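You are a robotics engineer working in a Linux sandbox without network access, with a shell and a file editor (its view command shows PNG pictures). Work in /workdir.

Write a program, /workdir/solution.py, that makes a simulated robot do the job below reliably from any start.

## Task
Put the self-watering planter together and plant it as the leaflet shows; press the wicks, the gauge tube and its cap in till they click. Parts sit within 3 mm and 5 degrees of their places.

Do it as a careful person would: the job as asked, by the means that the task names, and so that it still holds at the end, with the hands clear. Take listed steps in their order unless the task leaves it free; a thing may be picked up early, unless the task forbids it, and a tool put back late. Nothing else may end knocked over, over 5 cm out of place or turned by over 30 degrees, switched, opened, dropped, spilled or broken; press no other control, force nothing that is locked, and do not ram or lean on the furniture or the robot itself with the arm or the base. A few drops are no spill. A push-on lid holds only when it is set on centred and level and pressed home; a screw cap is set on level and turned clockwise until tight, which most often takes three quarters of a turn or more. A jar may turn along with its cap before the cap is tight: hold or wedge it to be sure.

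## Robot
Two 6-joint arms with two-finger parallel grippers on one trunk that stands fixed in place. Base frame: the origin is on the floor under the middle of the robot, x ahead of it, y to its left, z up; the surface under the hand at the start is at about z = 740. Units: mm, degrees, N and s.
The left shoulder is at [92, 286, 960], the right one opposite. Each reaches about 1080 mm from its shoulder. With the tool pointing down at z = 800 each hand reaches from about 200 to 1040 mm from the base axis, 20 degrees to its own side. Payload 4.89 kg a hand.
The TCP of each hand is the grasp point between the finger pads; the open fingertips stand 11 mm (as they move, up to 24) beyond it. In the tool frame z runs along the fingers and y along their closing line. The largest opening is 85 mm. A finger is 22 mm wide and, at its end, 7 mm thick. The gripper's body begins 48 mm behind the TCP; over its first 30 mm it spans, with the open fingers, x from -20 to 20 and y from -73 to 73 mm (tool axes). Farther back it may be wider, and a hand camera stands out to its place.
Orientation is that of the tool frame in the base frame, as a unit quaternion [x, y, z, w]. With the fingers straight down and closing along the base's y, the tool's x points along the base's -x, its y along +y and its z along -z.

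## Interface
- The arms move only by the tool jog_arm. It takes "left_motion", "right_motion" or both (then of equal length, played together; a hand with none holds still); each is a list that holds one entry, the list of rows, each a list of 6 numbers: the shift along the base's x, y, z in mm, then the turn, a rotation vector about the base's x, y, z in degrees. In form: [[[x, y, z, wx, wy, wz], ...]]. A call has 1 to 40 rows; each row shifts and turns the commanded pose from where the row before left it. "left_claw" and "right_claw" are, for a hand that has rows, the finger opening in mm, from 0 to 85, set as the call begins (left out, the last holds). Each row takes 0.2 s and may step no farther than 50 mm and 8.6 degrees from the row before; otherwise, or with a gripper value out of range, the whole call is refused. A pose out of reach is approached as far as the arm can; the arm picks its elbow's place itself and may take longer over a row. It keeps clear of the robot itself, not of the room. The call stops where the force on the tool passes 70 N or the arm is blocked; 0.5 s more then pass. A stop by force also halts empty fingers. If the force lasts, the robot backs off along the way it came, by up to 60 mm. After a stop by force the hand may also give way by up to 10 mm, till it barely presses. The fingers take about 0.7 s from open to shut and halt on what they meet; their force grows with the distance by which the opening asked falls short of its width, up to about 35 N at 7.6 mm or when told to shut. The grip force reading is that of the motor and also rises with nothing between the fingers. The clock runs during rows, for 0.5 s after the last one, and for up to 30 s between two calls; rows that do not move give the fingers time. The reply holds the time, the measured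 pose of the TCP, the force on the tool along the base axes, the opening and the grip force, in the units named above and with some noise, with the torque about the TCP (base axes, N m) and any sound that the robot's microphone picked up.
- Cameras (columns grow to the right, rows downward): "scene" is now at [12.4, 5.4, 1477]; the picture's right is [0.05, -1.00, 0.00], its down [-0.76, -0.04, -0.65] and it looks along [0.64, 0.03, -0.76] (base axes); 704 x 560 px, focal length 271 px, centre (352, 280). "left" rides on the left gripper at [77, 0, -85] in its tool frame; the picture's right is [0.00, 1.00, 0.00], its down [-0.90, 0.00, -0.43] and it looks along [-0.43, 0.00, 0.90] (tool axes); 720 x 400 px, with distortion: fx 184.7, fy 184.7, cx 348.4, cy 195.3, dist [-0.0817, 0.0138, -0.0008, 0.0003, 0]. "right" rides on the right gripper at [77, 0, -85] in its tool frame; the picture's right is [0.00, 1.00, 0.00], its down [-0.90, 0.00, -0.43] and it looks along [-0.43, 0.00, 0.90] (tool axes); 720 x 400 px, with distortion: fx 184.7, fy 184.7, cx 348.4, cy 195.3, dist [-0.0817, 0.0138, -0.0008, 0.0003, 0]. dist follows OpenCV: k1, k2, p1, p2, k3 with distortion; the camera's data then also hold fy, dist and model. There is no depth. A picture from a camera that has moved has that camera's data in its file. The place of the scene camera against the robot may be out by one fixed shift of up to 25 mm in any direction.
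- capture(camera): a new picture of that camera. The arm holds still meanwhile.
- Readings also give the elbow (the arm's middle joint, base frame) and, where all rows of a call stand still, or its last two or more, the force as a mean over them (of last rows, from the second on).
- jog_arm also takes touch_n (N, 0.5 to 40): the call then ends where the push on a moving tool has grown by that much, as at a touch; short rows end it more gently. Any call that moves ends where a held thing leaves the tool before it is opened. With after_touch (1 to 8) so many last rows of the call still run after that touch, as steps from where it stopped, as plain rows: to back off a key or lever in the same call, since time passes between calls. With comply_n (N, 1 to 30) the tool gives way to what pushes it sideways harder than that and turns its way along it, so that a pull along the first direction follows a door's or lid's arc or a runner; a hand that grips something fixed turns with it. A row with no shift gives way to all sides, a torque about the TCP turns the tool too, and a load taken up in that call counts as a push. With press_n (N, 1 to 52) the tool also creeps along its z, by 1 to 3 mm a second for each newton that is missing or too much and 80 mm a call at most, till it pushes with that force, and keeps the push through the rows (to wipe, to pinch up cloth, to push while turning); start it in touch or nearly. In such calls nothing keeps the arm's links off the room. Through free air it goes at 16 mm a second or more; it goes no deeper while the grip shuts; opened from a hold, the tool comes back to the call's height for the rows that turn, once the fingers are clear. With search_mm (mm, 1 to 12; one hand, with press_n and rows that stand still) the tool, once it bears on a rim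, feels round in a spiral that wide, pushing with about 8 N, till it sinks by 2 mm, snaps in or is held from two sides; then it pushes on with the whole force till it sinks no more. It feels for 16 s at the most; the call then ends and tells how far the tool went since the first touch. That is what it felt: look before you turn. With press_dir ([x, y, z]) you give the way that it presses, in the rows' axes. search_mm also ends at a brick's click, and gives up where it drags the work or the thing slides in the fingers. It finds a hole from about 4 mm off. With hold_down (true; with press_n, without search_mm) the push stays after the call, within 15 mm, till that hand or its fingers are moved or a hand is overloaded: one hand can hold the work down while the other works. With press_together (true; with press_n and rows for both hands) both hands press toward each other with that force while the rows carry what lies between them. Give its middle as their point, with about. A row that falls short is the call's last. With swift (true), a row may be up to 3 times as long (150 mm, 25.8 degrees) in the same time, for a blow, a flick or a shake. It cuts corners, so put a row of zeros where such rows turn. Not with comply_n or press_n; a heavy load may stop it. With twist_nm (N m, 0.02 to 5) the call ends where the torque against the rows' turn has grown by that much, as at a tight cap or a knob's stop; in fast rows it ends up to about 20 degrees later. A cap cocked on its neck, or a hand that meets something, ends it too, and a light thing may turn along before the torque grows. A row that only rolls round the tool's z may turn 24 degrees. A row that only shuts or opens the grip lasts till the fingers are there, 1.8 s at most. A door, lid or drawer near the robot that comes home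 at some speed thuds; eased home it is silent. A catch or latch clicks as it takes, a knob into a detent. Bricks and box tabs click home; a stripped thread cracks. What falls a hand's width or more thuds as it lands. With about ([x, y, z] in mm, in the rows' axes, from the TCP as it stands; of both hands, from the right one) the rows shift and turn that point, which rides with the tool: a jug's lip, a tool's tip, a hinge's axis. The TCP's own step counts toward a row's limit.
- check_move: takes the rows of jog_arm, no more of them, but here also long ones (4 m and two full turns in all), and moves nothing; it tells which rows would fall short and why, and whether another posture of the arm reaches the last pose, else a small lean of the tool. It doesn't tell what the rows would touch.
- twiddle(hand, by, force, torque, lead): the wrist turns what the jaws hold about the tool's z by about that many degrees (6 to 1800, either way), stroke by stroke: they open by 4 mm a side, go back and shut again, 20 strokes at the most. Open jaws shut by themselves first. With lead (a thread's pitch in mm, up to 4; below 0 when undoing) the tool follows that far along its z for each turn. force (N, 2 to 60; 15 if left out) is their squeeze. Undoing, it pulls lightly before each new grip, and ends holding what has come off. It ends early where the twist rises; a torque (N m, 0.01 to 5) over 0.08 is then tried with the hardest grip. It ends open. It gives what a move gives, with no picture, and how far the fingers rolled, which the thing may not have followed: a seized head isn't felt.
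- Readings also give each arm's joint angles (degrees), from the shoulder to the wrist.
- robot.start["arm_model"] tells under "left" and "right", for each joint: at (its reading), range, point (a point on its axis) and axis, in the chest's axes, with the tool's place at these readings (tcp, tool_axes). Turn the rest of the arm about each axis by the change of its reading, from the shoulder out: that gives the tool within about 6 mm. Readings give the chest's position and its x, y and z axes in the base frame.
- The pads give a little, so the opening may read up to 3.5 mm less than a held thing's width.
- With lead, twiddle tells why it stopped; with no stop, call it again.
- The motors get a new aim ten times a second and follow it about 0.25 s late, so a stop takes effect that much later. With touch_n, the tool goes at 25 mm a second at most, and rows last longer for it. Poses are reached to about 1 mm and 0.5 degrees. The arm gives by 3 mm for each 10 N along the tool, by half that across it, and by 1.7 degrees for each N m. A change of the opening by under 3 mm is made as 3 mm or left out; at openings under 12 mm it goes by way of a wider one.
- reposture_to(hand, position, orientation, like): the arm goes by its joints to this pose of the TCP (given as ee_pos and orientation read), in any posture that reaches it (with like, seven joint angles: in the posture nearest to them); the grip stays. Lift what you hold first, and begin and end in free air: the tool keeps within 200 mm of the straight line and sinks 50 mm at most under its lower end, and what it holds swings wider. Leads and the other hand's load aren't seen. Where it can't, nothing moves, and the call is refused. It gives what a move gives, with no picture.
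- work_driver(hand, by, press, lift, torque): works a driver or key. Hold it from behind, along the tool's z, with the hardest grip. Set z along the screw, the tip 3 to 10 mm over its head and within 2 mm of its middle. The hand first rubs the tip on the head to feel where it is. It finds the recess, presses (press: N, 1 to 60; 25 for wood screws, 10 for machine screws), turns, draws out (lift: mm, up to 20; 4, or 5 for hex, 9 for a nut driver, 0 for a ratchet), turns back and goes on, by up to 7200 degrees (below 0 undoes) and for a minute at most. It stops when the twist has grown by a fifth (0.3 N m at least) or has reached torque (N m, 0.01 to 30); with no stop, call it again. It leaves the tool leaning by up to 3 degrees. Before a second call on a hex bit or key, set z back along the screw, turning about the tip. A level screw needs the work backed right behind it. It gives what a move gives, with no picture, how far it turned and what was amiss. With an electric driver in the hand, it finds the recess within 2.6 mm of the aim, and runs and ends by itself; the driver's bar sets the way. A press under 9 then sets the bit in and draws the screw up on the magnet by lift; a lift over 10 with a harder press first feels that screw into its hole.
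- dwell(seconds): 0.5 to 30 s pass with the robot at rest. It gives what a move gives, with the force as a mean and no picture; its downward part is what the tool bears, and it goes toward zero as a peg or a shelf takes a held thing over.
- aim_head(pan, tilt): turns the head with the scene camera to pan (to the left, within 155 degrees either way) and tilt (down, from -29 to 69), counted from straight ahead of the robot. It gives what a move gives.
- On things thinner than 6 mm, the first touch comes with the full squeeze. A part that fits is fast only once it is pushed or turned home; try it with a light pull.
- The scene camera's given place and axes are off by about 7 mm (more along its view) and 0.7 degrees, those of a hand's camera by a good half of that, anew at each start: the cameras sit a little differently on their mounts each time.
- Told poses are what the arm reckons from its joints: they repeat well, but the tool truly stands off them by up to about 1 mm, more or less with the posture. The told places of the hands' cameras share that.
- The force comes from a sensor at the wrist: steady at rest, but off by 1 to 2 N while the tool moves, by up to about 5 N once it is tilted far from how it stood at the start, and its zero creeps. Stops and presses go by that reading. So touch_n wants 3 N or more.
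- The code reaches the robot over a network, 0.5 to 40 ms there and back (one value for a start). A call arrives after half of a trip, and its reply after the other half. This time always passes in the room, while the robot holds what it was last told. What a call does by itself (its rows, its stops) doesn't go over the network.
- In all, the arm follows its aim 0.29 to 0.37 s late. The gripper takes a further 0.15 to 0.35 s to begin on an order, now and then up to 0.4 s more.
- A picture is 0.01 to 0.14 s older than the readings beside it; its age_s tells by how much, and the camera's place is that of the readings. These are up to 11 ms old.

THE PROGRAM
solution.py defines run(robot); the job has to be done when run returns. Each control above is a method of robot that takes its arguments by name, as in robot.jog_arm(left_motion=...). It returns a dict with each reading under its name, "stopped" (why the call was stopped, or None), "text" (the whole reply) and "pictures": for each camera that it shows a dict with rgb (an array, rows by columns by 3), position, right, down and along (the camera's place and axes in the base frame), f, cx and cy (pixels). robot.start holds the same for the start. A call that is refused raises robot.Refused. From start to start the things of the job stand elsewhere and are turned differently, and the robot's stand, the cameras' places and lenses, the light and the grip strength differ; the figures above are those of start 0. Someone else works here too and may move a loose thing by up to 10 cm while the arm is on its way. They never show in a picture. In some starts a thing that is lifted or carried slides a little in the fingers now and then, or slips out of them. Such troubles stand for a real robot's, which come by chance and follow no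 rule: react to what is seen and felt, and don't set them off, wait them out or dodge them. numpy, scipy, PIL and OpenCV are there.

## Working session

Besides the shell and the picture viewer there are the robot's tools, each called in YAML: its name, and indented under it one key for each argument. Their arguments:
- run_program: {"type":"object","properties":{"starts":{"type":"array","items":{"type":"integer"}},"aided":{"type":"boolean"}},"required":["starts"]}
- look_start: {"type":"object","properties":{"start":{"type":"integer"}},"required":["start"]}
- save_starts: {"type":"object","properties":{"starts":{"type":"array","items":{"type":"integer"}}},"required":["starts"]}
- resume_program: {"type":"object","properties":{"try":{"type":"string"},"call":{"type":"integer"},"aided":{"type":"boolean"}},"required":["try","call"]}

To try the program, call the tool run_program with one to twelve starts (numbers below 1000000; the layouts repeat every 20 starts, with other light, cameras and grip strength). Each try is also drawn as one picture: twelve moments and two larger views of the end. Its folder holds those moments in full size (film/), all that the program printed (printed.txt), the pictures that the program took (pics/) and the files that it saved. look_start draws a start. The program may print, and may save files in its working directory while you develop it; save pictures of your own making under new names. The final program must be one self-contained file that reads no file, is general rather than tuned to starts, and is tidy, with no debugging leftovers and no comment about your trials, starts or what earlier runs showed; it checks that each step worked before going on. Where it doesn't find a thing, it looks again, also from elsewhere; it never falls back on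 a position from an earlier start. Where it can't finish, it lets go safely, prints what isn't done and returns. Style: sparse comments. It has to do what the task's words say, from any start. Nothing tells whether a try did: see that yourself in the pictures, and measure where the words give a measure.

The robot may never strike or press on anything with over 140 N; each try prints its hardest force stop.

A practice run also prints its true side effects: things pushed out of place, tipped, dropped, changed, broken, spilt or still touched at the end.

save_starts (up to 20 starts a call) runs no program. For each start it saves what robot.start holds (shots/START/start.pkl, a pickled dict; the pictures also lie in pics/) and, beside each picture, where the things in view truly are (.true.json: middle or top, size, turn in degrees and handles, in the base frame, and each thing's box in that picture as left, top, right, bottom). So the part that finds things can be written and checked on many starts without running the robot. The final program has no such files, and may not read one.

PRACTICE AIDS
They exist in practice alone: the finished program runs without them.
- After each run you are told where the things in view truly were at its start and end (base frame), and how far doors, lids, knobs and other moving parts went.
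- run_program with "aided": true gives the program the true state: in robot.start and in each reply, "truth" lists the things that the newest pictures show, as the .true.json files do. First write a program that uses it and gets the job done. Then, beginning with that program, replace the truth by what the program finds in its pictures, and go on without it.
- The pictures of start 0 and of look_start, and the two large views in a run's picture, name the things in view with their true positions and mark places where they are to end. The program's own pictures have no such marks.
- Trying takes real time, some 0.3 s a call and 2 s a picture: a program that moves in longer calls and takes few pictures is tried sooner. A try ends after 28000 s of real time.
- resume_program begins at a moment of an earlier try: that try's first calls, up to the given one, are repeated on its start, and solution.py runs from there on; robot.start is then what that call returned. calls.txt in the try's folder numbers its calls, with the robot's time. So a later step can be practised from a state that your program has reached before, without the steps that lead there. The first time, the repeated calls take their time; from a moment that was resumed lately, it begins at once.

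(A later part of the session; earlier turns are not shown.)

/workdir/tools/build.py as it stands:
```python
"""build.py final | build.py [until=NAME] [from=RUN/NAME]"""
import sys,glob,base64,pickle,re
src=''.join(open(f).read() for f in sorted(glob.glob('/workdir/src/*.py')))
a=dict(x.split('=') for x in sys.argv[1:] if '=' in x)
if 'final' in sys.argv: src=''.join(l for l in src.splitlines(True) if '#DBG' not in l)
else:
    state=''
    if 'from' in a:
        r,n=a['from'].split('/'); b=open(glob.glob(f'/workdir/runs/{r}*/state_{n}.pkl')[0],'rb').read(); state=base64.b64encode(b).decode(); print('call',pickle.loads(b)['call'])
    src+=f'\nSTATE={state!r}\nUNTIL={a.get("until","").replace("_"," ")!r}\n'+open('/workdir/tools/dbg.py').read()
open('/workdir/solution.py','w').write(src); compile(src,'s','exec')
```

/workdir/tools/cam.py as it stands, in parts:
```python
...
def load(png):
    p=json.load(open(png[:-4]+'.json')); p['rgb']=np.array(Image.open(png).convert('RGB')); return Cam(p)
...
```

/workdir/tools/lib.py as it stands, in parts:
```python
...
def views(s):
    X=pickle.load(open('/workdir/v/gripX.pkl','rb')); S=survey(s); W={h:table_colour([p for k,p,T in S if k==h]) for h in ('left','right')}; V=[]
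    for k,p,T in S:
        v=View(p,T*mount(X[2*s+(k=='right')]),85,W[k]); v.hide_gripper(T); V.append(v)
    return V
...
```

```bash
cd /workdir && cat src/h_worker.py
```

```text
# ---------------------------------------------------------------- looking, taking, setting down

SURVEY = [(470, 330, 1000, 0, 0), (670, 330, 1000, 0, 0), (860, 380, 1000, 0, 0), (770, 70, 1000, 0, 0),
          (620, 100, 980, -90, 0), (560, 60, 960, 0, -25), (560, 90, 980, 90, 0), (470, 60, 980, 0, 0)]
# A root ball is best taken from the side, under leaves that stand out beyond it.
UNDER_LEAVES = [Grip(43, low, 3, 20, claw=43.8, tilts=(tilt,), cost=cost, gentle=True, drop=41 - low)
                for tilt, low, cost in ((45, 25.5, 0), (34, 26, 8), (-45, 25.5, 8), (-34, 26, 14))]
SLIM = [Grip(43, 41, 6, 20, claw=43.8, tilts=(0,), gentle=True),
        Grip(43, 37, 6, 20, claw=43.8, tilts=(14, -14, 24, -24), cost=2, gentle=True, drop=4)] + UNDER_LEAVES
BUSHY = [Grip(47, 41, 6, 16, claw=47.6, tilts=(0,), cost=32, gentle=True)] + UNDER_LEAVES
ROOT_GRIPS = dict(zip(PLANTS, (SLIM, BUSHY, SLIM, BUSHY)))
GRIPS = {
    WICK: [Grip(12, 17.5, 12, 14)], TUBE: [Grip(22.6, 90, 14, 16)], FLOAT: [Grip(11.4, 99, 5, 16)],
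    CAP: [Grip(30.6, 3, 6, 14)], BASKET: [Grip(58.6, 35, 5, 14, claw=54)],
    DECK: [Grip(20.6, 1.2, 4, 18, at=(-27, ROW), yaws=(90, -90), tilts=(0,))],
    **{kind: [Grip(4, 35, 4.5, 14)] for kind in LABELS.values()},
    LYING_WICK: [Grip(12, 1.5, 5, 12, at=(-17, 0), tilts=(0,))],
    LYING_FLOAT: [Grip(15.4, 1.5, 6, 14, at=(-32, 0), tilts=(0,))],
    LYING_BASKET: [Grip(48, 14, 9, 24, claw=43, at=(-11, 0), yaws=(yaw,), tilts=(tilt,))
                   for yaw, tilt in ((0, 14), (180, -14))],
    UPTURNED_BASKET: [Grip(47, 23, 6, 24, claw=42, tilts=(45, -45))],
    LYING_SEEDLING: [Grip(43, 15, 2, 20, claw=43.8, at=(-17, 0), yaws=(yaw,), tilts=(40 * way, 25 * way), gentle=True)
                     for yaw, way in ((0, -1), (180, 1))],
    **{kind: [Grip(56, 1.0, 2, 12, at=(4, 0), tilts=(0,))] for kind in FLAT_LABELS}}
# Grips that only serve to move what lies far out or hemmed in to a free spot.
FETCHES = {
    LYING_WICK: [Grip(38, 1.2, 2, 10, yaws=(90, -90))] + [
        Grip(width, 1.2, 2, 10, at=(x, 0), yaws=(way * askew, way * askew + 180), cost=askew / 7 + abs(x) / 8)
        for askew, width in ((0, 12), (15, 22), (30, 30), (45, 35), (75, 40)) for way in (1, -1)
        for x in ((0, 14, -14) if askew < 20 else (0,))],
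    LYING_FLOAT: [Grip(width, 1.5, 4, 10, at=(x, 0)) for width, x in ((15.4, -36), (4.6, 8), (11.4, 42))],
    LYING_BASKET: [Grip(48, 14, 9, 18, claw=43, at=(-11, 0))],
    UPTURNED_BASKET: [Grip(46, 30, 6, 16, claw=41)],
    LYING_SEEDLING: [Grip(43, 10, 6, 14, claw=43.8, at=(-18, 0), tilts=LEANING[:5], gentle=True)],
    **{kind: [Grip(56, 1.0, 2, 10, at=(8, 0)), Grip(44, 1.0, 2, 10, yaws=(90, -90))]
       + [Grip(28, 1.0, 2, 10, at=(8, y), yaws=(90, -90)) for y in (21, -21)] for kind in FLAT_LABELS}}


def usual_grips(kind, colour):
    return ROOT_GRIPS[colour] if kind is SEEDLING else GRIPS[kind]


class Worker:
    def __init__(self, robot):
        self.hands = [Hand(robot, "left"), Hand(robot, "right")]
        self.scene = Scene()
        self.planner = Planner(self.scene, self.hands)

    def survey(self):
        views = []
        for attempt in range(3):
            for hand in self.hands:
                other = self.planner.other(hand)
                other.go(other.home, 45, still=0)
                shots = []
                for x, y, z, yaw, lean in SURVEY:
                    place = [x - 35 * attempt, hand.sign * (y + 25 * attempt), z]
                    hand.go(tool_pose(place, hand.sign * yaw, [0, lean, 0]), 45, claw=85, still=3)
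                    shots.append((hand.picture(), hand.pose))
                pictures = [picture for picture, _ in shots]
                hand.mount, hand.white = find_mount(pictures)[0], table_colour(pictures)
                views += [hand.view(*shot) for shot in shots]
            missing = self.scene.read(views)
            if not missing:
                return
        raise Trouble("not found: " + ", ".join(missing))

    def travel(self, hand, goal, claw=None):
        other = self.planner.other(hand)
        if other.load is None and np.linalg.norm(other.pose.p - other.home.p) > 5:
            other.jog(self.planner.way(other, other.home, 45), still=0)
        if claw is not None:
            hand.claw = claw
        hand.jog(self.planner.way(hand, goal, 30 if hand.load else 45), claw, still=3)

    def views_of(self, place, hand):
        """Pictures of the table round a place, from three sides."""
        outward = unit((place - [60, 420 * hand.sign, 0]) * [1, 1, 0])
        yaw = np.degrees(np.arctan2(outward[1], outward[0]))
        views = []
        for ahead, aside in ((-30, 0), (40, 80), (40, -80)):
            for back in range(0, 300, 30):
                spot = place + outward * (ahead - back) + np.cross(UP, outward) * aside
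                pose = tool_pose([spot[0], spot[1], TABLE + (290 if hand.load else 200)], yaw)
                if self.planner.room(hand, pose, 85, enough=25) > 20:
                    self.travel(hand, pose, None if hand.load else 85)
                    views.append(hand.look())
                    break
        return views

    def find_again(self, thing):
        """Looks for a thing that is not where it was, however it may lie now."""
        hand = max(self.hands, key=lambda h: (h.load is not None, h.sign * thing.pose.p[1]))
        centre, views = thing.pose.p * [1, 1, 0], []
        skip = [t for t in self.scene.things if t is hand.load or t is thing or t.root is thing]
        for offset in ((0, 0, 0), (-120, 0, 0), (60, 150, 0), (60, -150, 0), (-150, 200, 0), (-150, -200, 0)):
            views += self.views_of(centre + offset, hand)
            reach = thing.kind.radius + 210 + np.linalg.norm(offset) / 2
            found = views and self.scene.recognise(thing, Plan(views, centre[:2] - reach, centre[:2] + reach), skip)
            if found:
                thing.kind, pose, thing.on = found
                if thing.kind in (TROUGH, LYING_WICK) and abs(wrap(pose.yaw - thing.pose.yaw)) > 90:
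                    pose = half_turn(pose)
                note("found again", thing, thing.kind.upright.rests.index(thing.kind), thing.on, pose.p, thing.pose.p, wrap(pose.yaw - thing.pose.yaw))  #DBG
                thing.lost, thing.loose = False, True
                return self.scene.shift(thing, pose)
        raise Trouble(f"the {thing} is not to be found")

    def undisturbed(self, view, target, checked):
        """Whether the other things in a picture stand where they did; looks for those that don't."""
        gone = [t for t in self.scene.things if t.on is None and t is not target.root and t not in checked
                and t.kind is not LEAFLET and self.scene.presence(t, view) < 0.12]
        for thing in gone:
            note("gone", thing, thing.pose.p)  #DBG
            checked.append(thing)
            with suppress(Trouble):
                self.find_again(thing)
        return not gone

    def sight(self, thing, view):
        """Corrects the poses of a thing and of what it rests on; False if one had to be searched for."""
        for body in [thing.root] + [thing] * (thing.loose and thing.on is not None):
            firm = np.maximum(body.kind.stiffness, [3, 3, 0, 0, 0, 3 * np.radians(body.kind.radius) ** 2])
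            pose, quality = fit(body.kind.edges, body.pose, [view], firm)
            note("  see", body, "q", quality, "by", pose.p - body.pose.p, wrap(pose.yaw - body.pose.yaw))  #DBG
            if quality < 0.25 or apart(pose, body.pose) > 9:
                self.find_again(body)
                return False
            self.scene.shift(body, pose)
        if thing.kind is DECK and thing.fitted:
            pose, quality = fit(DECK_SLOTS, thing.pose, [view], (3, 3, 1e6, 1e8, 1e8, 1e8), (2.5, 2))
            note("~ slots", quality, thing.root.pose.inv()(pose.p))  #DBG
            if quality > 0.4 and apart(pose, thing.root.pose) < 2.2:
                self.scene.shift(thing, pose)
        return True

    def tell_ends(self, wick):
        """Finds the tapered end of a lying wick, with the camera close over its middle."""
        evidence, checked = 0.0, []
        for attempt in range(6):
            options = [o for hand in self.hands for o in self.planner.overhead(hand, wick.pose.p, 45, 30, attempt * 10)]
            if not options:
                return False
            _, hand, tool = min(options, key=lambda o: o[0])
            for pose in (tool.at_height(wick.pose.p[2] + 145), tool):
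                self.travel(hand, pose, 30)
                view = hand.look()
                if not (self.sight(wick, view) and self.undisturbed(view, wick, checked)):
                    break
            else:
                evidence += taper(wick.pose, view)
                note("  taper", evidence, tool.p[2] - TABLE)  #DBG
                if abs(evidence) > 0.7:
                    wick.pose = wick.pose if evidence > 0 else half_turn(wick.pose)
                    return True
        return False

    def take(self, thing, goal=None, grips=None):
        """Picks a thing up and returns the hand that holds it."""
        checked, tried, kind = [], [], thing.kind
        for _ in range(5):
            ways = grips if grips and thing.kind is kind else usual_grips(thing.kind, thing.colour)
            score, hand, grip, thing.pose, tool = self.planner.grasp(
                thing, ways, goal if thing.kind is thing.kind.upright else None, tried=tried)
            note("take", thing, thing.pose.p, hand.side, "score", score, "yaw", lean_and_yaw(thing.pose * tool))  #DBG
            if score < -40:
                raise Trouble(f"no way to take the {thing}")
            back = min(thing.kind.height - grip.low + 14, 55 if tool.z[2] > -0.99 else 99)
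            self.travel(hand, (thing.pose * tool).backed(max(back + 10, 90)), grip.width + grip.spare)
            view = hand.look()
            if not (self.sight(thing, view) and self.undisturbed(view, thing, checked)):
                continue
            hand.go((thing.pose * tool).backed(back), 12, still=3)
            if not self.sight(thing, hand.look()):
                continue
            if not hand.go(thing.pose * tool, 4, touch_n=7):
                hold = hand.pose.inv() * thing.pose
                if self.close(hand, grip):
                    hand.load, hand.hold, hand.manner, thing.on = thing, hold, grip, None
                    hand.lift(20, 5, still=0)
                    hand.lift(65, 15)
                    return hand
                hand.grip(grip.width + grip.spare)
            tried.append(hand.pose.R[:, 1])
            hand.go(hand.pose.backed(85), 10)
        raise Trouble(f"could not take the {thing}")

    def close(self, hand, grip):
        """Shuts the fingers; tells whether the thing is between them."""
        if grip.gentle:
            return hand.cradle(grip.claw)
        hand.grip(grip.claw)
        note("  gap", hand.gap, "force", hand.force)  #DBG
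        if grip in FETCHES[LYING_WICK]:
            return 8 < hand.gap < 43
        return max(grip.width - 5, grip.claw + 1.2) < hand.gap < grip.width + 3

    def inspect(self, hand, view):
        """Measures how the held thing sits in the fingers; it may have turned about their closing line."""
        thing = hand.load
        firm = np.array([1, 3, 1, 30, 0.3, 1e8 if thing.kind.stiffness is ROUND else 30])
        if abs(hand.hold.R[1, 0]) > 0.7:
            firm = firm[[1, 0, 2, 4, 3, 5]]
        slides = [Pose()]
        if thing.kind is DECK:
            slides += [Pose([0, 0, out], spin([0, turn, 0])) for out in (0, 3) for turn in range(-15, 16, 3)]
        pose, quality = max((fit(thing.kind.edges, hand.pose * slide * hand.hold, [view], firm, (8, 5, 3, 2, 2))
                             for slide in slides), key=lambda f: f[1])
        change = hand.hold.inv() * hand.pose.inv() * pose  #DBG
        note("  held", thing, "q", quality, change.p, turn_between(Pose(), change), "gap", hand.gap)  #DBG
        if quality > (0.35 if thing.kind is DECK else 0.6) and thing.kind not in (SEEDLING, TUBE):
            hand.hold = hand.pose.inv() * pose

    def bring(self, hand, base, place):
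        """Carries the held thing over its place on the base, measuring both on the way down."""
        thing, entry = hand.load, SEATS[hand.load.kind].entry
        for _ in range(4):
            score, goal = self.planner.placing(hand, thing, hand.manner, hand.hold, base.pose * place)
            note("bring", thing, "score", score, lean_and_yaw(goal * hand.hold.inv()))  #DBG
            place, tool = base.pose.inv() * goal, goal * hand.hold.inv()
            aside = tool.R @ [-60 if thing.kind is DECK else -30, 10, 0] * [1, 1, 0]
            hovers = [tool.raised(entry + up).moved(aside * share) for up in (75, 55, 35) for share in (1, 0)]
            cargo = hand.hold(thing.kind.cloud)
            self.travel(hand, max(hovers, key=lambda p: min(self.planner.room(hand, p, None, [thing], cargo), 8)))
            for rise in (entry + 75, entry + 30, entry + 9)[thing.kind is not DECK:]:
                view = hand.look()
                self.inspect(hand, view)
                view.hide(hand.pose(hand.hold(thing.kind.cloud)))
                if not self.sight(base, view):
                    break
                tool = (base.pose * place * hand.hold.inv()).raised(rise)
                over = glide(hand.sign, hand.pose, tool.at_height(hand.pose.p[2] - 5), 10)
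                hand.jog(over + glide(hand.sign, over[-1], tool.at_height(min(tool.p[2], over[-1].p[2])), 8), still=3)
            else:
                return base.pose * place
        raise Trouble(f"could not bring the {thing} to the {base}")

    def lower(self, hand, goal):
        """Lowers the held thing into its seat, feeling round while it catches too high.
        What has slid in the fingers is off across their closing line, the more so the longer it hangs."""
        kind, grip = hand.load.kind, hand.manner
        seat, lever = SEATS[kind], grip.low + grip.bite
        goal, closing = goal.raised(grip.drop), (goal * hand.hold.inv()).R[:, 1]
        grid = sorted(((1.4 * (i + j % 2 / 2), 1.2 * j) for i in range(-8, 9) for j in range(-2, 3)),
                      key=lambda g: np.hypot(g[0] / (1 + lever / 45), g[1]))
        hand.clicked, start = False, seat.entry - grip.drop + 6
        for x, y in grid[:1] + grid[:19 if kind is DECK else 36]:
            lean = closing * np.degrees(x * lever / (lever ** 2 + 40 ** 2))
            target = goal.moved(np.cross(UP, closing) * x + closing * y).turned(lean) * hand.hold.inv()
            hand.go(target.raised(start), 3)
            note("  over", (hand.pose * hand.hold).p - goal.p, turn_between(goal, hand.pose * hand.hold), hand.force)  #DBG
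            hand.go(target.raised(-1.5), 1.0, touch_n=4)
            height = hand.pose.p[2] - target.p[2]
            note("  lower", (hand.pose * hand.hold).p - goal.p, turn_between(goal, hand.pose * hand.hold)[2], hand.force)  #DBG
            if height < seat.play:
                return
            start = start if kind is DECK else height + 4
            hand.lift(start - height + 1, 2, still=0)
        raise Trouble(f"the {hand.load} does not go in")

    def press(self, hand, floor):
        """Pushes straight down till it clicks, the tool going no lower than floor."""
        aim = hand.pose.p[2]
        while not hand.clicked and hand.force[2] < 55 and hand.pose.p[2] > floor:
            hand.lift(-2, 1.0)
            aim -= 2
        note("  press", hand.clicked, hand.pose.p[2] - floor, hand.force)  #DBG
        hand.lift(hand.pose.p[2] - aim, 2.0)
        return hand.clicked

    def push_home(self, hand, thing):
        """Presses on the top of a thing with the fingertips."""
        gap = 0 if thing.kind is WICK else 7
        _, hand, _, pose, tool = self.planner.grasp(thing, [Grip(gap, thing.kind.height, 0, 0)], hands=[hand])
        self.travel(hand, (pose * tool).raised(50), gap)
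        hand.go((pose * tool).raised(12), 8, still=3)
        hand.clicked = False
        hand.go((pose * tool).raised(-3), 1.0, touch_n=4)
        note("push", (pose * tool).inv()(hand.pose.p), hand.force)  #DBG
        clicked = self.press(hand, (pose * tool).p[2] - 4)
        hand.lift(60, 10)
        return clicked

    def seated(self, hand, thing):
        """Whether a part shows in its place, from where the hand is or else from straight above."""
        shades, *spots = SEATS[thing.kind].badge
        top = thing.pose([0, 0, thing.kind.height])
        above = sorted(self.planner.overhead(hand, top, 70, hand.claw), key=lambda o: o[0])
        for tool in [None] * (thing.kind is not SEEDLING) + [option[2] for option in above[::4]]:
            if tool:
                self.travel(hand, tool)
            view = hand.look()
            share = max(showing([view], thing.pose(points), shades) for points in spots)
            note("~ badge" if share > 0.6 else "badge", share)  #DBG
            if share > 0.4:
                return True
        return False

    def set_down(self, hand):
        """Puts the held thing on a free spot of the table; the deck goes back to where it was."""
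        thing = hand.load
        spot = thing.pose if thing.kind is DECK else self.planner.free_spot(hand, thing)
        tool = spot * hand.hold.inv()
        self.travel(hand, tool.raised(85))
        if not hand.go(tool.raised(10), 5, touch_n=6):
            hand.load = None
            hand.go(tool, 1.0, touch_n=3)
        thing.pose, thing.on, thing.loose = spot, None, True
        self.release(hand)

    def release(self, hand):
        hand.load = None
        hand.grip(hand.gap + (11 if hand.manner.gentle else 8))
        hand.go(hand.pose.backed(20), 4, still=0)
        hand.lift(50, 15, still=3)
```

```bash
cd /workdir && cat src/i_job.py; python tools/acc.py 054
```

```text
# ---------------------------------------------------------------- the job

class Job(Worker):
    def hand_over(self, giver):
        """Passes a thing that was picked up lying to the other hand, which takes it by its top."""
        thing, taker = giver.load, self.planner.other(giver)
        grip, reach = GRIPS[thing.kind][0], giver.hold.R[2]
        across, tilt = unit(reach * [1, 1, 0]), max(np.degrees(np.arcsin(reach[2])), 0)
        along = spin([giver.sign * tilt, 0, 0]) @ unit([0, -giver.sign, 1])
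        down = np.cross(along, [-giver.sign, 0, 0])
        meeting = np.c_[down, np.cross(along, down), along] @ np.array([across, np.cross(UP, across), UP])
        thing.pose = Pose([540, 0, 1005] - along * (grip.low + 3), meeting)
        self.travel(giver, thing.pose * giver.hold.inv())
        self.inspect(giver, giver.look())
        thing.pose = giver.pose * giver.hold
        yaws = [np.degrees(np.arctan2(across[1], across[0])) + 180] if thing.kind.stiffness is ROUND else grip.yaws
        tool = min((grip.tool(yaw, -tilt) for yaw in yaws), key=lambda t: abs(Posture(taker.sign, thing.pose * t).roll))
        taker.go((thing.pose * tool).backed(150), 40, claw=grip.width + 18, still=0)
        for back in (60, 28):
            taker.go((thing.pose * tool).backed(back), 15, still=3)
            pose, quality = fit(thing.kind.edges, thing.pose, [taker.look()], (0.5, 0.5, 0.5, 1e8, 1e8, 1e8))
            note("  meet", quality, thing.pose.inv()(pose.p))  #DBG
            if quality > 0.3 and np.linalg.norm(pose.p - thing.pose.p) < 6:
                thing.pose = pose
        giver.jog([])
        if taker.go(thing.pose * tool, 3, touch_n=6) or not self.close(taker, grip):
            taker.grip(grip.width + 18)
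            taker.go(taker.pose.backed(150), 15)
            raise Trouble(f"the {thing} could not be passed on")
        taker.load, taker.hold, taker.manner, giver.load = thing, taker.pose.inv() * thing.pose, grip, None
        giver.grip(giver.gap + 18)
        giver.go(giver.pose.backed(40), 6, still=0)
        giver.go(giver.pose.backed(110), 30, still=0)
        giver.go(giver.home, 45, still=0)
        return taker

    def pick_up(self, thing, goal):
        """Takes a thing; from then on it counts as upright, unless it lies so that it can only be fetched."""
        handy = thing.kind is not LYING_WICK or self.tell_ends(thing)
        if thing.kind in FETCHES and not (handy and self.planner.grasp(thing, GRIPS[thing.kind])[0] > 2):
            return self.take(thing, grips=FETCHES[thing.kind])
        hand = self.take(thing, goal)
        thing.kind, hand.hold = thing.kind.upright, hand.hold * thing.kind.rest
        return hand

    def put(self, hand, station):
        """Sets the held thing into its seat, lets go, and checks that it is there."""
        thing, seat = hand.load, SEATS[hand.load.kind]
        base = self.scene.one(seat.base)
        goal = self.bring(hand, base, seat.at(station))
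        clicked = not seat.snaps
        try:
            self.lower(hand, goal)
            clicked = clicked or self.press(hand, (goal * hand.hold.inv()).p[2] - 2.5)
        except Trouble:
            if hand.load:
                raise
        thing.pose, thing.on, thing.lost, thing.loose = goal.raised(-seat.drop), base, False, False
        self.release(hand)
        if seat.badge and not self.seated(hand, thing):
            thing.lost = True
            raise Trouble(f"the {thing} is not in its place")
        if not (clicked or self.push_home(hand, thing)):
            raise Trouble(f"the {thing} did not click")
        thing.fitted = True

    def fit_part(self, kind, station, colour=""):
        for _ in range(4):
            hand = next((hand for hand in self.hands if hand.load), None)
            if hand is None:
                spare = [t for t in self.scene.things if t.kind.upright is kind and t.colour == colour and not t.fitted]
                goal = self.scene.one(SEATS[kind].base).pose * SEATS[kind].at(station)
                hand = self.pick_up(min(spare, key=lambda t: (t.lost, t.kind is not kind)), goal)
            thing = hand.load
            if hand.manner in usual_grips(kind, colour):
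                return self.put(hand, station)
            if thing.kind is kind and kind is not SEEDLING:
                return self.put(self.hand_over(hand), station)
            self.set_down(hand)
            self.find_again(thing)
        raise Trouble(f"could not get hold of the {thing}")

    def clear(self):
        """Brings the hands up into free air."""
        for hand in self.hands:
            if hand.pose.p[2] < TABLE + 200:
                if hand.load is None:
                    hand.grip(hand.gap + 6)
                hand.lift(min(TABLE + 200 - hand.pose.p[2], 110), 8)

    def recover(self):
        self.clear()
        for thing in self.scene.things:
            if thing.lost:
                self.find_again(thing)

    def leave(self):
        """Sets down what is still held and takes the hands away."""
        with suppress(Trouble):
            self.clear()
        for hand in self.hands:
            with suppress(Trouble):
                if hand.load:
                    self.set_down(hand)
            with suppress(Trouble):
                hand.jog(self.planner.way(hand, hand.home, 45))

    def steps(self):
        rows = list(zip(PLANTS, STATIONS))
        return [("survey", self.survey, ()),
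                *((f"wick {i + 1}", self.fit_part, (WICK, x)) for i, x in enumerate(STATIONS)),
                ("deck", self.fit_part, (DECK, 0)),
                ("tube", self.fit_part, (TUBE, GAUGE)),
                ("float", self.fit_part, (FLOAT, GAUGE)),
                ("cap", self.fit_part, (CAP, GAUGE)),
                *((f"basket {i + 1}", self.fit_part, (BASKET, x)) for i, x in enumerate(STATIONS)),
                *((f"{c} seedling", self.fit_part, (SEEDLING, x, c)) for c, x in rows),
                *((f"{c} label", self.fit_part, (LABELS[c], x, c)) for c, x in rows)]

    def carry_out(self, step, arguments):
        for attempt in range(5):
            try:
                if attempt:
                    self.recover()
                step(*arguments)
                return True
            except Trouble as trouble:
                print(f"Trouble: {trouble}.")
                note("TROUBLE", trouble)  #DBG
                if "to be found" in str(trouble):  #DBG
                    break  #DBG
        return False


def run(robot):
    job = Job(robot)
    steps = job.steps()
    steps = resume(job, steps)  #DBG
    for index, (name, step, arguments) in enumerate(steps):
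        checkpoint(job, name)  #DBG
        if not job.carry_out(step, arguments):
            print("Not done:", ", ".join(s[0] for s in steps[index:]))
            break
    checkpoint(job, "end")  #DBG
    job.leave()
54_start101  | gr 1.9 inb 2.0 b 1.7 t0 | pi 1.9 inb 0.6 b 1.3 t0 | pu 1.0 inb 0.6 b 1.7 t0 | wh 1.8 inb 1.3 b 0.5 t0
54_start102  | gr 1.4 inb 0.0 b 1.4 t0 | pi 2.4 inb 1.9 b 0.8 t0 | pu 1.3 inb 0.7 b 0.7 t0 | wh 1.8 inb 2.5 b 0.8 t0
54_start103  | gr 0.9 inb 1.4 b 1.3 t0 | pi 0.7 inb 1.4 b 0.8 t0 | pu 0.7 inb 0.9 b 0.5 t0 | wh 1.4 inb 1.9 b 0.6 t0
54_start105  | gr 0.6 inb 1.4 b 0.9 t0 | pi 0.7 inb 1.6 b 1.1 t0 | pu 1.9 inb 1.6 b 1.8 t0 | wh 3.5 inb 1.0 b 2.5 t0
54_start111  | gr 1.0 inb 0.0 b 1.0 t0 | pi 1.6 inb 0.6 b 1.0 t0 | pu 1.4 inb 0.1 b 1.4 t0 | wh 3.2 inb 1.0 b 2.2 t0
54_start116  | gr 1.0 inb 1.0 b 0.0 t0 | pi 0.7 inb 0.7 b 0.0 t0 | pu 1.9 inb 0.9 b 1.0 t0 | wh 1.3 inb 1.3 b 0.0 t0
```

```bash
cd /workdir && cat > tools/acc2.py <<'EOF'
"""acc2.py RUNPREFIX..: vector offsets in the trough frame"""
import sys,glob,pickle,numpy as np
OFF={'green':(0,0),'pink':(1,-1),'purple':(0,1.4),'white':(.7,-.7)}
def R(a): a=np.radians(a); return np.array([[np.cos(a),-np.sin(a)],[np.sin(a),np.cos(a)]])
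A={}
for pre in sys.argv[1:]:
  for d in sorted(glob.glob(f'/workdir/runs/{pre}*')):
    try: V=pickle.load(open(d+'/views.pkl','rb'))
    except Exception: continue
    last={}; B={}
    for v in V:
        T=v.get('truth') or []
        if isinstance(T,dict): T=T['things']
        for q in T: last[q['name']]=q
        for q in T:
            if 'basket' in q['name'] and abs(q['centre'][2]-805)<3 and 'stoneware trough' in last:
                tr=last['stoneware trough']; p=R(-tr['yaw'])@(np.array(q['centre'][:2])-tr['centre'][:2]); B[int(round((p[0]+138)/74))]=np.array(q['centre'][:2])
    if 'stoneware trough' not in last: continue
    tr=last['stoneware trough']
    mine=[t for t in V[-1]['things'] if t[0]=='TROUGH'][0]; yaw=np.degrees(np.arctan2(mine[2][1,0],mine[2][0,0]))
    loc=lambda c:R(-yaw)@(np.array(c[:2])-(np.array(tr['centre'][:2])+mine[1][:2])/2)
    dk=[q for n,q in last.items() if 'deck' in n]
    s=f" dy {((yaw-tr['yaw']+180)%360-180):+.1f} dp {np.round(mine[1][:2]-tr['centre'][:2],1)} deck {np.round(loc(dk[0]['centre']),1)}"
    for i,c in enumerate(OFF):
        q=[q for n,q in last.items() if n.startswith(c) and 'seedling' in n]
        if q and abs(q[0]['centre'][2]-838)<6 and i in B:
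            q=q[0]; e=loc(np.array(q['centre'][:2])-R(q['yaw'])@OFF[c])-[-138+74*i,12]; b=loc(B[i])-[-138+74*i,12]
            s+=f" | {c[:2]} {e[0]:+.1f},{e[1]:+.1f} b {b[0]:+.1f},{b[1]:+.1f}"; A.setdefault(c,[]).append(np.r_[e,b])
    print(d[-11:],s)
for c,a in A.items(): a=np.array(a); print(c,len(a),'mean',a.mean(0).round(1),'sd',a.std(0).round(1),'max',np.hypot(a[:,0],a[:,1]).max().round(1))
EOF
python tools/acc2.py 045 046 047 054
```

```text
045_start12  dy -0.6 dp [-0.2  0.3] deck [-0.7 -0.5] | gr -0.7,-1.1 b +0.2,-0.6 | pi -0.3,+1.5 b +0.5,-0.2 | pu -0.1,-1.1 b +0.3,-1.2 | wh -1.0,-2.0 b +0.5,-0.8
046_start19  dy -0.3 dp [-0.  -0.7] deck [0.1 0.7] | gr +0.5,+0.3 b -0.5,+0.4 | pi -0.1,+1.9 b -0.0,+1.0 | pu +1.7,+2.2 b +0.3,+0.7 | wh +2.3,+1.1 b +1.7,+1.3
/047_start8  dy -0.2 dp [-0.6 -0.2] deck [-0.1  0.3] | gr -0.7,-0.0 b -0.7,-0.0 | pi +1.0,-0.7 b +1.4,-0.1 | pu +0.6,-0.1 b +1.4,+0.8 | wh +1.6,+0.1 b +0.5,-0.4
54_start101  dy +0.2 dp [-0.2 -1.3] deck [-1.  -0.5] | gr +0.1,-2.1 b -1.2,-0.6 | pi -1.1,+0.7 b -0.8,+0.3 | pu -0.6,-0.8 b -1.2,-1.0 | wh -1.4,-0.7 b -0.1,-0.9
54_start102  dy +0.3 dp [ 0.2 -0.2] deck [0.1 0.1] | gr -0.4,-0.4 b -0.4,-0.4 | pi +2.6,+0.4 b +0.8,-0.1 | pu -0.7,-0.9 b -0.0,-0.6 | wh -0.5,+1.3 b +0.1,-1.2
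54_start103  dy +0.0 dp [0.2 0.3] deck [-0.5 -0.6] | gr +0.6,-0.7 b -0.8,-0.6 | pi +0.8,-0.4 b +0.3,+0.9 | pu -0.2,+0.7 b -0.2,-0.3 | wh -0.7,-1.0 b +0.1,+0.6
54_start105  dy +0.5 dp [0.9 0.7] deck [0.4 0.6] | gr +0.6,+0.3 b -0.3,+1.3 | pi +0.9,-0.3 b +0.7,+1.3 | pu +2.1,+0.5 b +0.7,+1.3 | wh +1.0,+2.2 b +0.7,+1.3
54_start111  dy -0.1 dp [-0.1 -0.5] deck [0.7 0. ] | gr +0.7,-0.2 b +0.7,-0.2 | pi +1.3,-0.2 b +0.7,-0.1 | pu +0.8,-0.9 b +0.7,-1.0 | wh +2.7,-1.0 b +1.7,-0.8
54_start116  dy -0.1 dp [ 0.3 -0.3] deck [-0.1 -1.1] | gr +0.9,-0.3 b -0.1,-0.3 | pi -0.8,+0.0 b -0.1,-0.2 | pu +0.0,-2.0 b -0.1,-1.1 | wh +0.5,-1.1 b -0.1,-0.0
green 9 mean [ 0.2 -0.5 -0.3 -0.1] sd [0.6 0.7 0.5 0.6] max 2.1
pink 9 mean [0.5 0.3 0.4 0.3] sd [1.1 0.8 0.6 0.6] max 2.6
purple 9 mean [ 0.4 -0.3  0.2 -0.3] sd [0.9 1.2 0.7 0.9] max 2.8
white 9 mean [ 0.5 -0.1  0.6 -0.1] sd [1.4 1.3 0.7 0.9] max 2.9
```

```bash
cd /workdir && cat > tools/acc3.py <<'EOF'
"""acc3.py RUNPREFIX..: seedling errors in the tool's level frame: held, and landed"""
import sys,glob,pickle,numpy as np
OFF={'green':(0,0),'pink':(1,-1),'purple':(0,1.4),'white':(.7,-.7)}
def R(a): a=np.radians(a); return np.array([[np.cos(a),-np.sin(a)],[np.sin(a),np.cos(a)]])
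A={}
for pre in sys.argv[1:]:
  for d in sorted(glob.glob(f'/workdir/runs/{pre}*')):
    try: V=pickle.load(open(d+'/views.pkl','rb'))
    except Exception: continue
    for c in OFF:
        idx=[i for i,v in enumerate(V) if v['hold'] and v['hold'][0]==c+' seedling']
        if not idx: continue
        v=V[idx[-1]]; p,Rt=v['pose']; hp,hR=v['hold'][1:]
        def get(v):
            T=v.get('truth') or []
            if isinstance(T,dict): T=T['things']
            q=[q for q in T if q['name'].startswith(c) and 'seedling' in q['name']]
            return q and q[0]
        q=get(v); later=[get(w) for w in V[idx[-1]+1:]]; later=[x for x in later if x]
        if not q or not later: continue
        mid=p+Rt@(hp+hR@[0,0,51]); y=Rt[:2,1]/np.linalg.norm(Rt[:2,1]); x=np.array([y[1],-y[0]]); 
        if x@Rt[:2,2]<-0.05: x=-x
        lean=np.degrees(np.arccos(-Rt[2,2])); F=np.array([x,y])
        held=F@(np.array(q['centre'][:2])-R(q['yaw'])@OFF[c]-mid[:2])
        mine=[t for t in V[-1]['things'] if t[0]=='SEEDLING' and t[3]==c][0]; e=later[-1]
        land=F@(np.array(e['centre'][:2])-R(e['yaw'])@OFF[c]-mine[1][:2])
        A.setdefault(c,[]).append(np.r_[held,land]); A.setdefault('txt'+c,[]).append(f"{d[-11:]} {v['side'][0]} lean {lean:.0f} held {held.round(1)} dz {q['centre'][2]-mid[2]:.1f} tilt {q['tilt']} dyaw {e['yaw']-q['yaw']} land {land.round(1)}")
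for c in OFF:
    a=np.array(A[c]); print(c,len(a),'mean',a.mean(0).round(1),'sd',a.std(0).round(1))
    if '-v' in sys.argv or c in('pink','white'): print('\n'.join(A['txt'+c]))
EOF
python tools/acc3.py 044 045 046 047 054
```

```text
green 9 mean [-0.5  0.  -0.1  0.3] sd [0.4 0.8 0.9 0.9]
pink 10 mean [-1.   0.2 -0.1  0.2] sd [0.7 0.8 1.  1.3]
044_start18 r lean 45 held [-0.5  1.1] dz 1.0 tilt 0 dyaw 1.0 land [0.6 2.2]
045_start12 r lean 45 held [-1.8 -0.5] dz 0.8 tilt 1 dyaw -18.0 land [ 2.  -1.1]
046_start19 r lean 45 held [-0.9 -0.6] dz 0.4 tilt 0 dyaw 0.0 land [ 0.5 -1.5]
/047_start8 r lean 45 held [-0.9  0.2] dz 0.9 tilt 0 dyaw 2.0 land [-0.4 -0.2]
54_start101 r lean 34 held [-1.1  1.6] dz 1.4 tilt 0 dyaw 8.0 land [-0.5 -0. ]
54_start102 r lean 45 held [-1.  -0.6] dz 1.5 tilt 0 dyaw -3.0 land [-0.8  3. ]
54_start103 r lean 46 held [-1.4  0.5] dz 0.5 tilt 0 dyaw -1.0 land [-1.3  0. ]
54_start105 r lean 45 held [-2.3 -0.3] dz 1.0 tilt 0 dyaw -1.0 land [-1.7 -0.6]
54_start111 r lean 34 held [0.3 1.3] dz -6.4 tilt 3 dyaw 8.0 land [ 0.1 -0.7]
54_start116 r lean 45 held [-0.2 -0.4] dz 1.1 tilt 0 dyaw -1.0 land [0.9 0.5]
purple 10 mean [-0.6 -0.  -0.4 -0.2] sd [0.6 0.4 0.9 0.9]
white 10 mean [-1.2  0.4 -0.1 -0.4] sd [0.6 0.3 1.  1. ]
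044_start18 r lean 45 held [-1.1  0.4] dz 1.8 tilt 0 dyaw -3.0 land [ 1.4 -1.6]
045_start12 r lean 45 held [-0.7  0.3] dz 0.9 tilt 0 dyaw -1.0 land [-1.3  0.4]
046_start19 r lean 46 held [-0.5  0.9] dz 1.3 tilt 0 dyaw 0.0 land [-0.8  1.7]
/047_start8 r lean 45 held [-1.   0.2] dz 0.9 tilt 1 dyaw -3.0 land [ 0.5 -1. ]
54_start101 r lean 45 held [-0.3  0.3] dz 0.4 tilt 0 dyaw 2.0 land [ 0.9 -0.1]
54_start102 r lean 45 held [-2.  1.] dz 0.6 tilt 0 dyaw 3.0 land [-1.4 -0.1]
54_start103 r lean 34 held [-1.3  0.3] dz 1.1 tilt 0 dyaw 0.0 land [-0.9  0.5]
54_start105 r lean 45 held [-2.5  0.1] dz 0.8 tilt 0 dyaw -1.0 land [ 1.3 -1.4]
54_start111 r lean 45 held [-1.   0.2] dz 1.2 tilt 0 dyaw 9.0 land [-0.4 -1.9]
54_start116 r lean 45 held [-1.3  0.1] dz 1.4 tilt 0 dyaw 1.0 land [-0.6 -0.5]
```

```bash
cd /workdir && grep -H "slipped out" runs/*/log.txt | cut -c6-90 | awk -F'/log.txt:' '{print $1, $2}' | head -50; echo; for d in runs/*; do [ -f $d/state_end.pkl ] && [ -f $d/state_survey.pkl ] && echo -n "${d#runs/}:$(grep -c TROUBLE $d/log.txt)/$(grep -c 'found again' $d/log.txt)/$(grep -c 'T held' $d/log.txt | tr -d '\n') "; done | fold -w 200
```

```text
017_start12 482 TROUBLE the green label slipped out of the fingers
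035_start11 780 TROUBLE the white seedling slipped out of the fingers
035_start17 585 TROUBLE the white seedling slipped out of the fingers
043_start12 511 TROUBLE the pink seedling slipped out of the fingers
043_start18 512 TROUBLE the pink seedling slipped out of the fingers
052_start8 447 TROUBLE the basket slipped out of the fingers
052_start8 462 TROUBLE the basket slipped out of the fingers
052_start8 487 TROUBLE the basket slipped out of the fingers
052_start8 510 TROUBLE the basket slipped out of the fingers
052_start8 525 TROUBLE the basket slipped out of the fingers

009_start13:0/1/0 010_start13:0/0/0 014_start0:0/0/30 014_start1:0/4/24 014_start2:0/1/2 014_start3:0/3/6 016_start4:0/2/31 016_start5:0/1/5 016_start6:0/0/31 016_start7:0/0/31 016_start8:0/2/2 016_st
art9:0/2/31 017_start10:3/1/15 017_start11:2/1/15 017_start12:2/2/23 017_start13:0/0/31 017_start14:4/2/2 035_start10:0/0/31 035_start11:3/1/26 035_start14:0/3/31 035_start15:0/3/31 035_start16:4/1/7 
035_start17:2/0/23 043_start18:5/2/17 043_start19:5/1/17 043_start8:5/3/2 054_start101:0/2/31 054_start102:0/1/31 054_start103:0/1/31 054_start105:0/2/31 054_start111:0/1/31 054_start116:0/0/31 
```

```bash
cd /workdir && grep -H -B1 -A1 "found again" runs/054*/log.txt | grep -v ' ~ ' | cut -c10-170; echo; grep -H "T held" runs/054*/log.txt | awk '{ if ($0 ~ /tilt ([3-9]|[1-9][0-9])/) print }' | cut -c10-150 | head -20; echo; grep -n "slipped" -B6 runs/017_start12/log.txt | head -12 | cut -c1-160; sed -n '/^18[5-9] /p;/^19[0-2] /p' runs/016_start8/log.txt | cut -c1-160 | head
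```

```text
start101/log.txt:126 found again wick 1 None [554.9 441.2 740.0] [551.0 440.0 740.0] -0.60

start101/log.txt:189 found again wick 1 None [551.5 439.7 740.0] [551.0 440.0 740.0] -8.37

start102/log.txt:169 found again wick 1 None [425.5 199.7 740.0] [428.0 200.0 740.0] 0.26

start103/log.txt:166 found again wick 1 None [397.5 201.4 740.0] [395.0 200.0 740.0] 0.09

start105/log.txt:73 found again wick 1 None [677.7 421.6 740.0] [680.3 325.3 740.0] 21.24
start105/log.txt-73 take wick [677.7 421.6 740.0] left score 13.70 yaw [-0.0 0.0 0.0] 38.98

start105/log.txt:179 found again wick 1 None [490.2 170.3 740.0] [488.0 170.0 740.0] -30.79

start111/log.txt:83 found again wick 1 None [364.3 199.3 740.0] [362.0 200.0 740.0] 0.15

start111/log.txt:499    T held pink seedling [-0.5 1.1 -7.1] tilt 3 yaw -77.31
start111/log.txt:512    T held pink seedling [-0.4 1.3 -7.4] tilt 3 yaw -77.75

792-479   gap 4.10 force [0.5 -0.1 0.8] off [0.4 0.3 0.2]
793-480 ~ r [727.7 -329.8 826.1] err [-0.3 0.1 0.2] [-0.0 0.0 -0.0] F [0.3 -0.5 0.4] gap 4.10 t 980.50
794-481 ~ r [727.9 -329.8 891.0] err [0.2 0.0 -0.1] [-0.0 0.0 -0.0] F [0.1 -0.3 -0.2] gap 4.10 t 982.60
795-481 bring green label score 9.91 [-0.1 -0.0 0.0] -27.55
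796-482    ! stopped in row 13 (right hand): the held thing left the tool; the commanded pose is now the measured one heard: thud stopped in row 13 (right hand)
797-482 ~ r [492.5 -47.8 937.2] err [141.2 -168.1 -27.7] [0.2 -0.2 -23.4] F [0.4 0.1 0.1] gap 0.00 t 985.80
798:482 TROUBLE the green label slipped out of the fingers
185 ~ l [1005.3 278.4 791.0] err [-0.4 1.0 -0.0] [-0.1 0.2 -0.1] F [-0.9 0.1 0.2] gap 48.30 t 362.20
186 ~ view 186
186   see wick q 0.63 by [-0.5 0.2 -0.0] 0.82
187 ~ l [1005.6 277.2 766.2] err [0.6 -0.3 -0.0] [-0.1 -0.2 0.0] F [-1.2 -0.3 0.3] gap 48.30 t 364.70
188 ~ l [1005.6 277.2 766.4] err [0.0 0.0 0.2] [0.0 0.0 0.0] F [-1.3 -0.2 0.6] gap 38.10 t 367.20
188   gap 38.10 force [-1.3 -0.2 0.6] off [-0.5 0.4 0.1]
189 ~ l [1005.8 277.1 785.9] err [0.2 -0.1 -0.5] [-0.0 -0.0 -0.0] F [-0.9 0.4 -0.5] gap 38.10 t 368.80
190 ~ l [1005.7 277.1 851.6] err [-0.1 0.0 0.7] [-0.0 -0.0 -0.0] F [-1.1 -0.0 -0.3] gap 38.10 t 370.90
191    ! stopped in row 21 (left hand): the held thing left the tool; the commanded pose is now the measured one heard: thud stopped in row 21 (left hand): the 
191 ~ l [535.2 422.3 863.4] err [-1.2 0.8 12.0] [-0.1 -0.1 0.3] F [-1.1 -1.0 -0.6] gap 0.00 t 375.80
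```

```bash
cd /workdir && cat tools/sub.py && python tools/build.py final && awk 'length>120 {print FILENAME": "FNR": "length}' solution.py && wc -l solution.py && (python -m pyflakes solution.py 2>&1 | head) ; cat tools/odd.py
```

```text
def sub(f,*pairs):
    s=open('/workdir/src/'+f).read()
    for a,b in zip(pairs[::2],pairs[1::2]):
        assert a in s,a
        s=s.replace(a,b)
    open('/workdir/src/'+f,'w').write(s)
def swap(f,start,end,new):
    s=open('/workdir/src/'+f).read(); a=s.index(start); b=s.index(end,a+1) if end else len(s)
    open('/workdir/src/'+f,'w').write(s[:a]+new+s[b:])
solution.py: 548: 124
solution.py: 579: 121
solution.py: 1166: 124
1619 solution.py
python3.13: No module named pyflakes
"""odd.py RUNPREFIX.. : only the unusual lines of the logs"""
import sys,glob,re
for pre in sys.argv[1:]:
  for d in sorted(glob.glob(f'/workdir/runs/{pre}*')):
    out=[]; step=''; shown=''; lowers=0; takes=0; forces=[]
    for l in open(d+'/log.txt'):
        n,_,l=l.strip().partition(' '); l=re.sub(r' +',' ',l).strip(); w=l.split(); odd=False
        if l.startswith('~'): continue
        if l.startswith('=='): step=l[3:]; lowers=takes=0; continue
        if l.startswith('!'): odd='as was asked' not in l and l!='! None heard: snap' or 'heard' in l and 'snap' not in l
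        elif l.startswith('see'): q=float(w[w.index('q')+1]); b=[float(x) for x in re.search(r'\[(.*?)\]',l)[1].split()]; odd=q<.25 or max(map(abs,b))>2.5
        elif l.startswith('held'): q=float(w[w.index('q')+1]); b=[float(x) for x in re.search(r'\[(.*?)\]',l)[1].split()]; odd=q>.5 and max(map(abs,b))>1.6
        elif l.startswith('lower'): lowers+=1; odd=lowers in(2,3,5,9)
        elif l.startswith('take'): takes+=1; odd=takes>1 or float(w[w.index('score')+1])<-3
        elif l.startswith('bring'): odd=float(w[w.index('score')+1])<1
        elif l.startswith('press'): odd=w[1]!='True'; forces.append(w[-1][:-1].split('.')[0])
        elif l.startswith('taper'): odd=abs(float(w[1]))<.7
        elif l.startswith('meet'): odd=float(w[1])<.5
        elif w[0] in('gap','over','cradle'): odd=False
        else: odd=True
        if odd:
            l=re.sub(r'-0\.0\b','0',l); l=re.sub(r'\.0\b','',l).replace('np.float64','').replace('; the commanded pose is now the measured one','').replace('(the readings are from after the stop)','')
            out.append((f'[{step}] ' if step!=shown else '')+n+' '+l[:150]); shown=step
    print('#',d.split('/')[-1],'calls',n,'snap',' '.join(forces),open(d+'/printed.txt').read()[:160].strip())
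    for l in out[:int(__import__('os').environ.get('N',25))]: print('  ',l)
```

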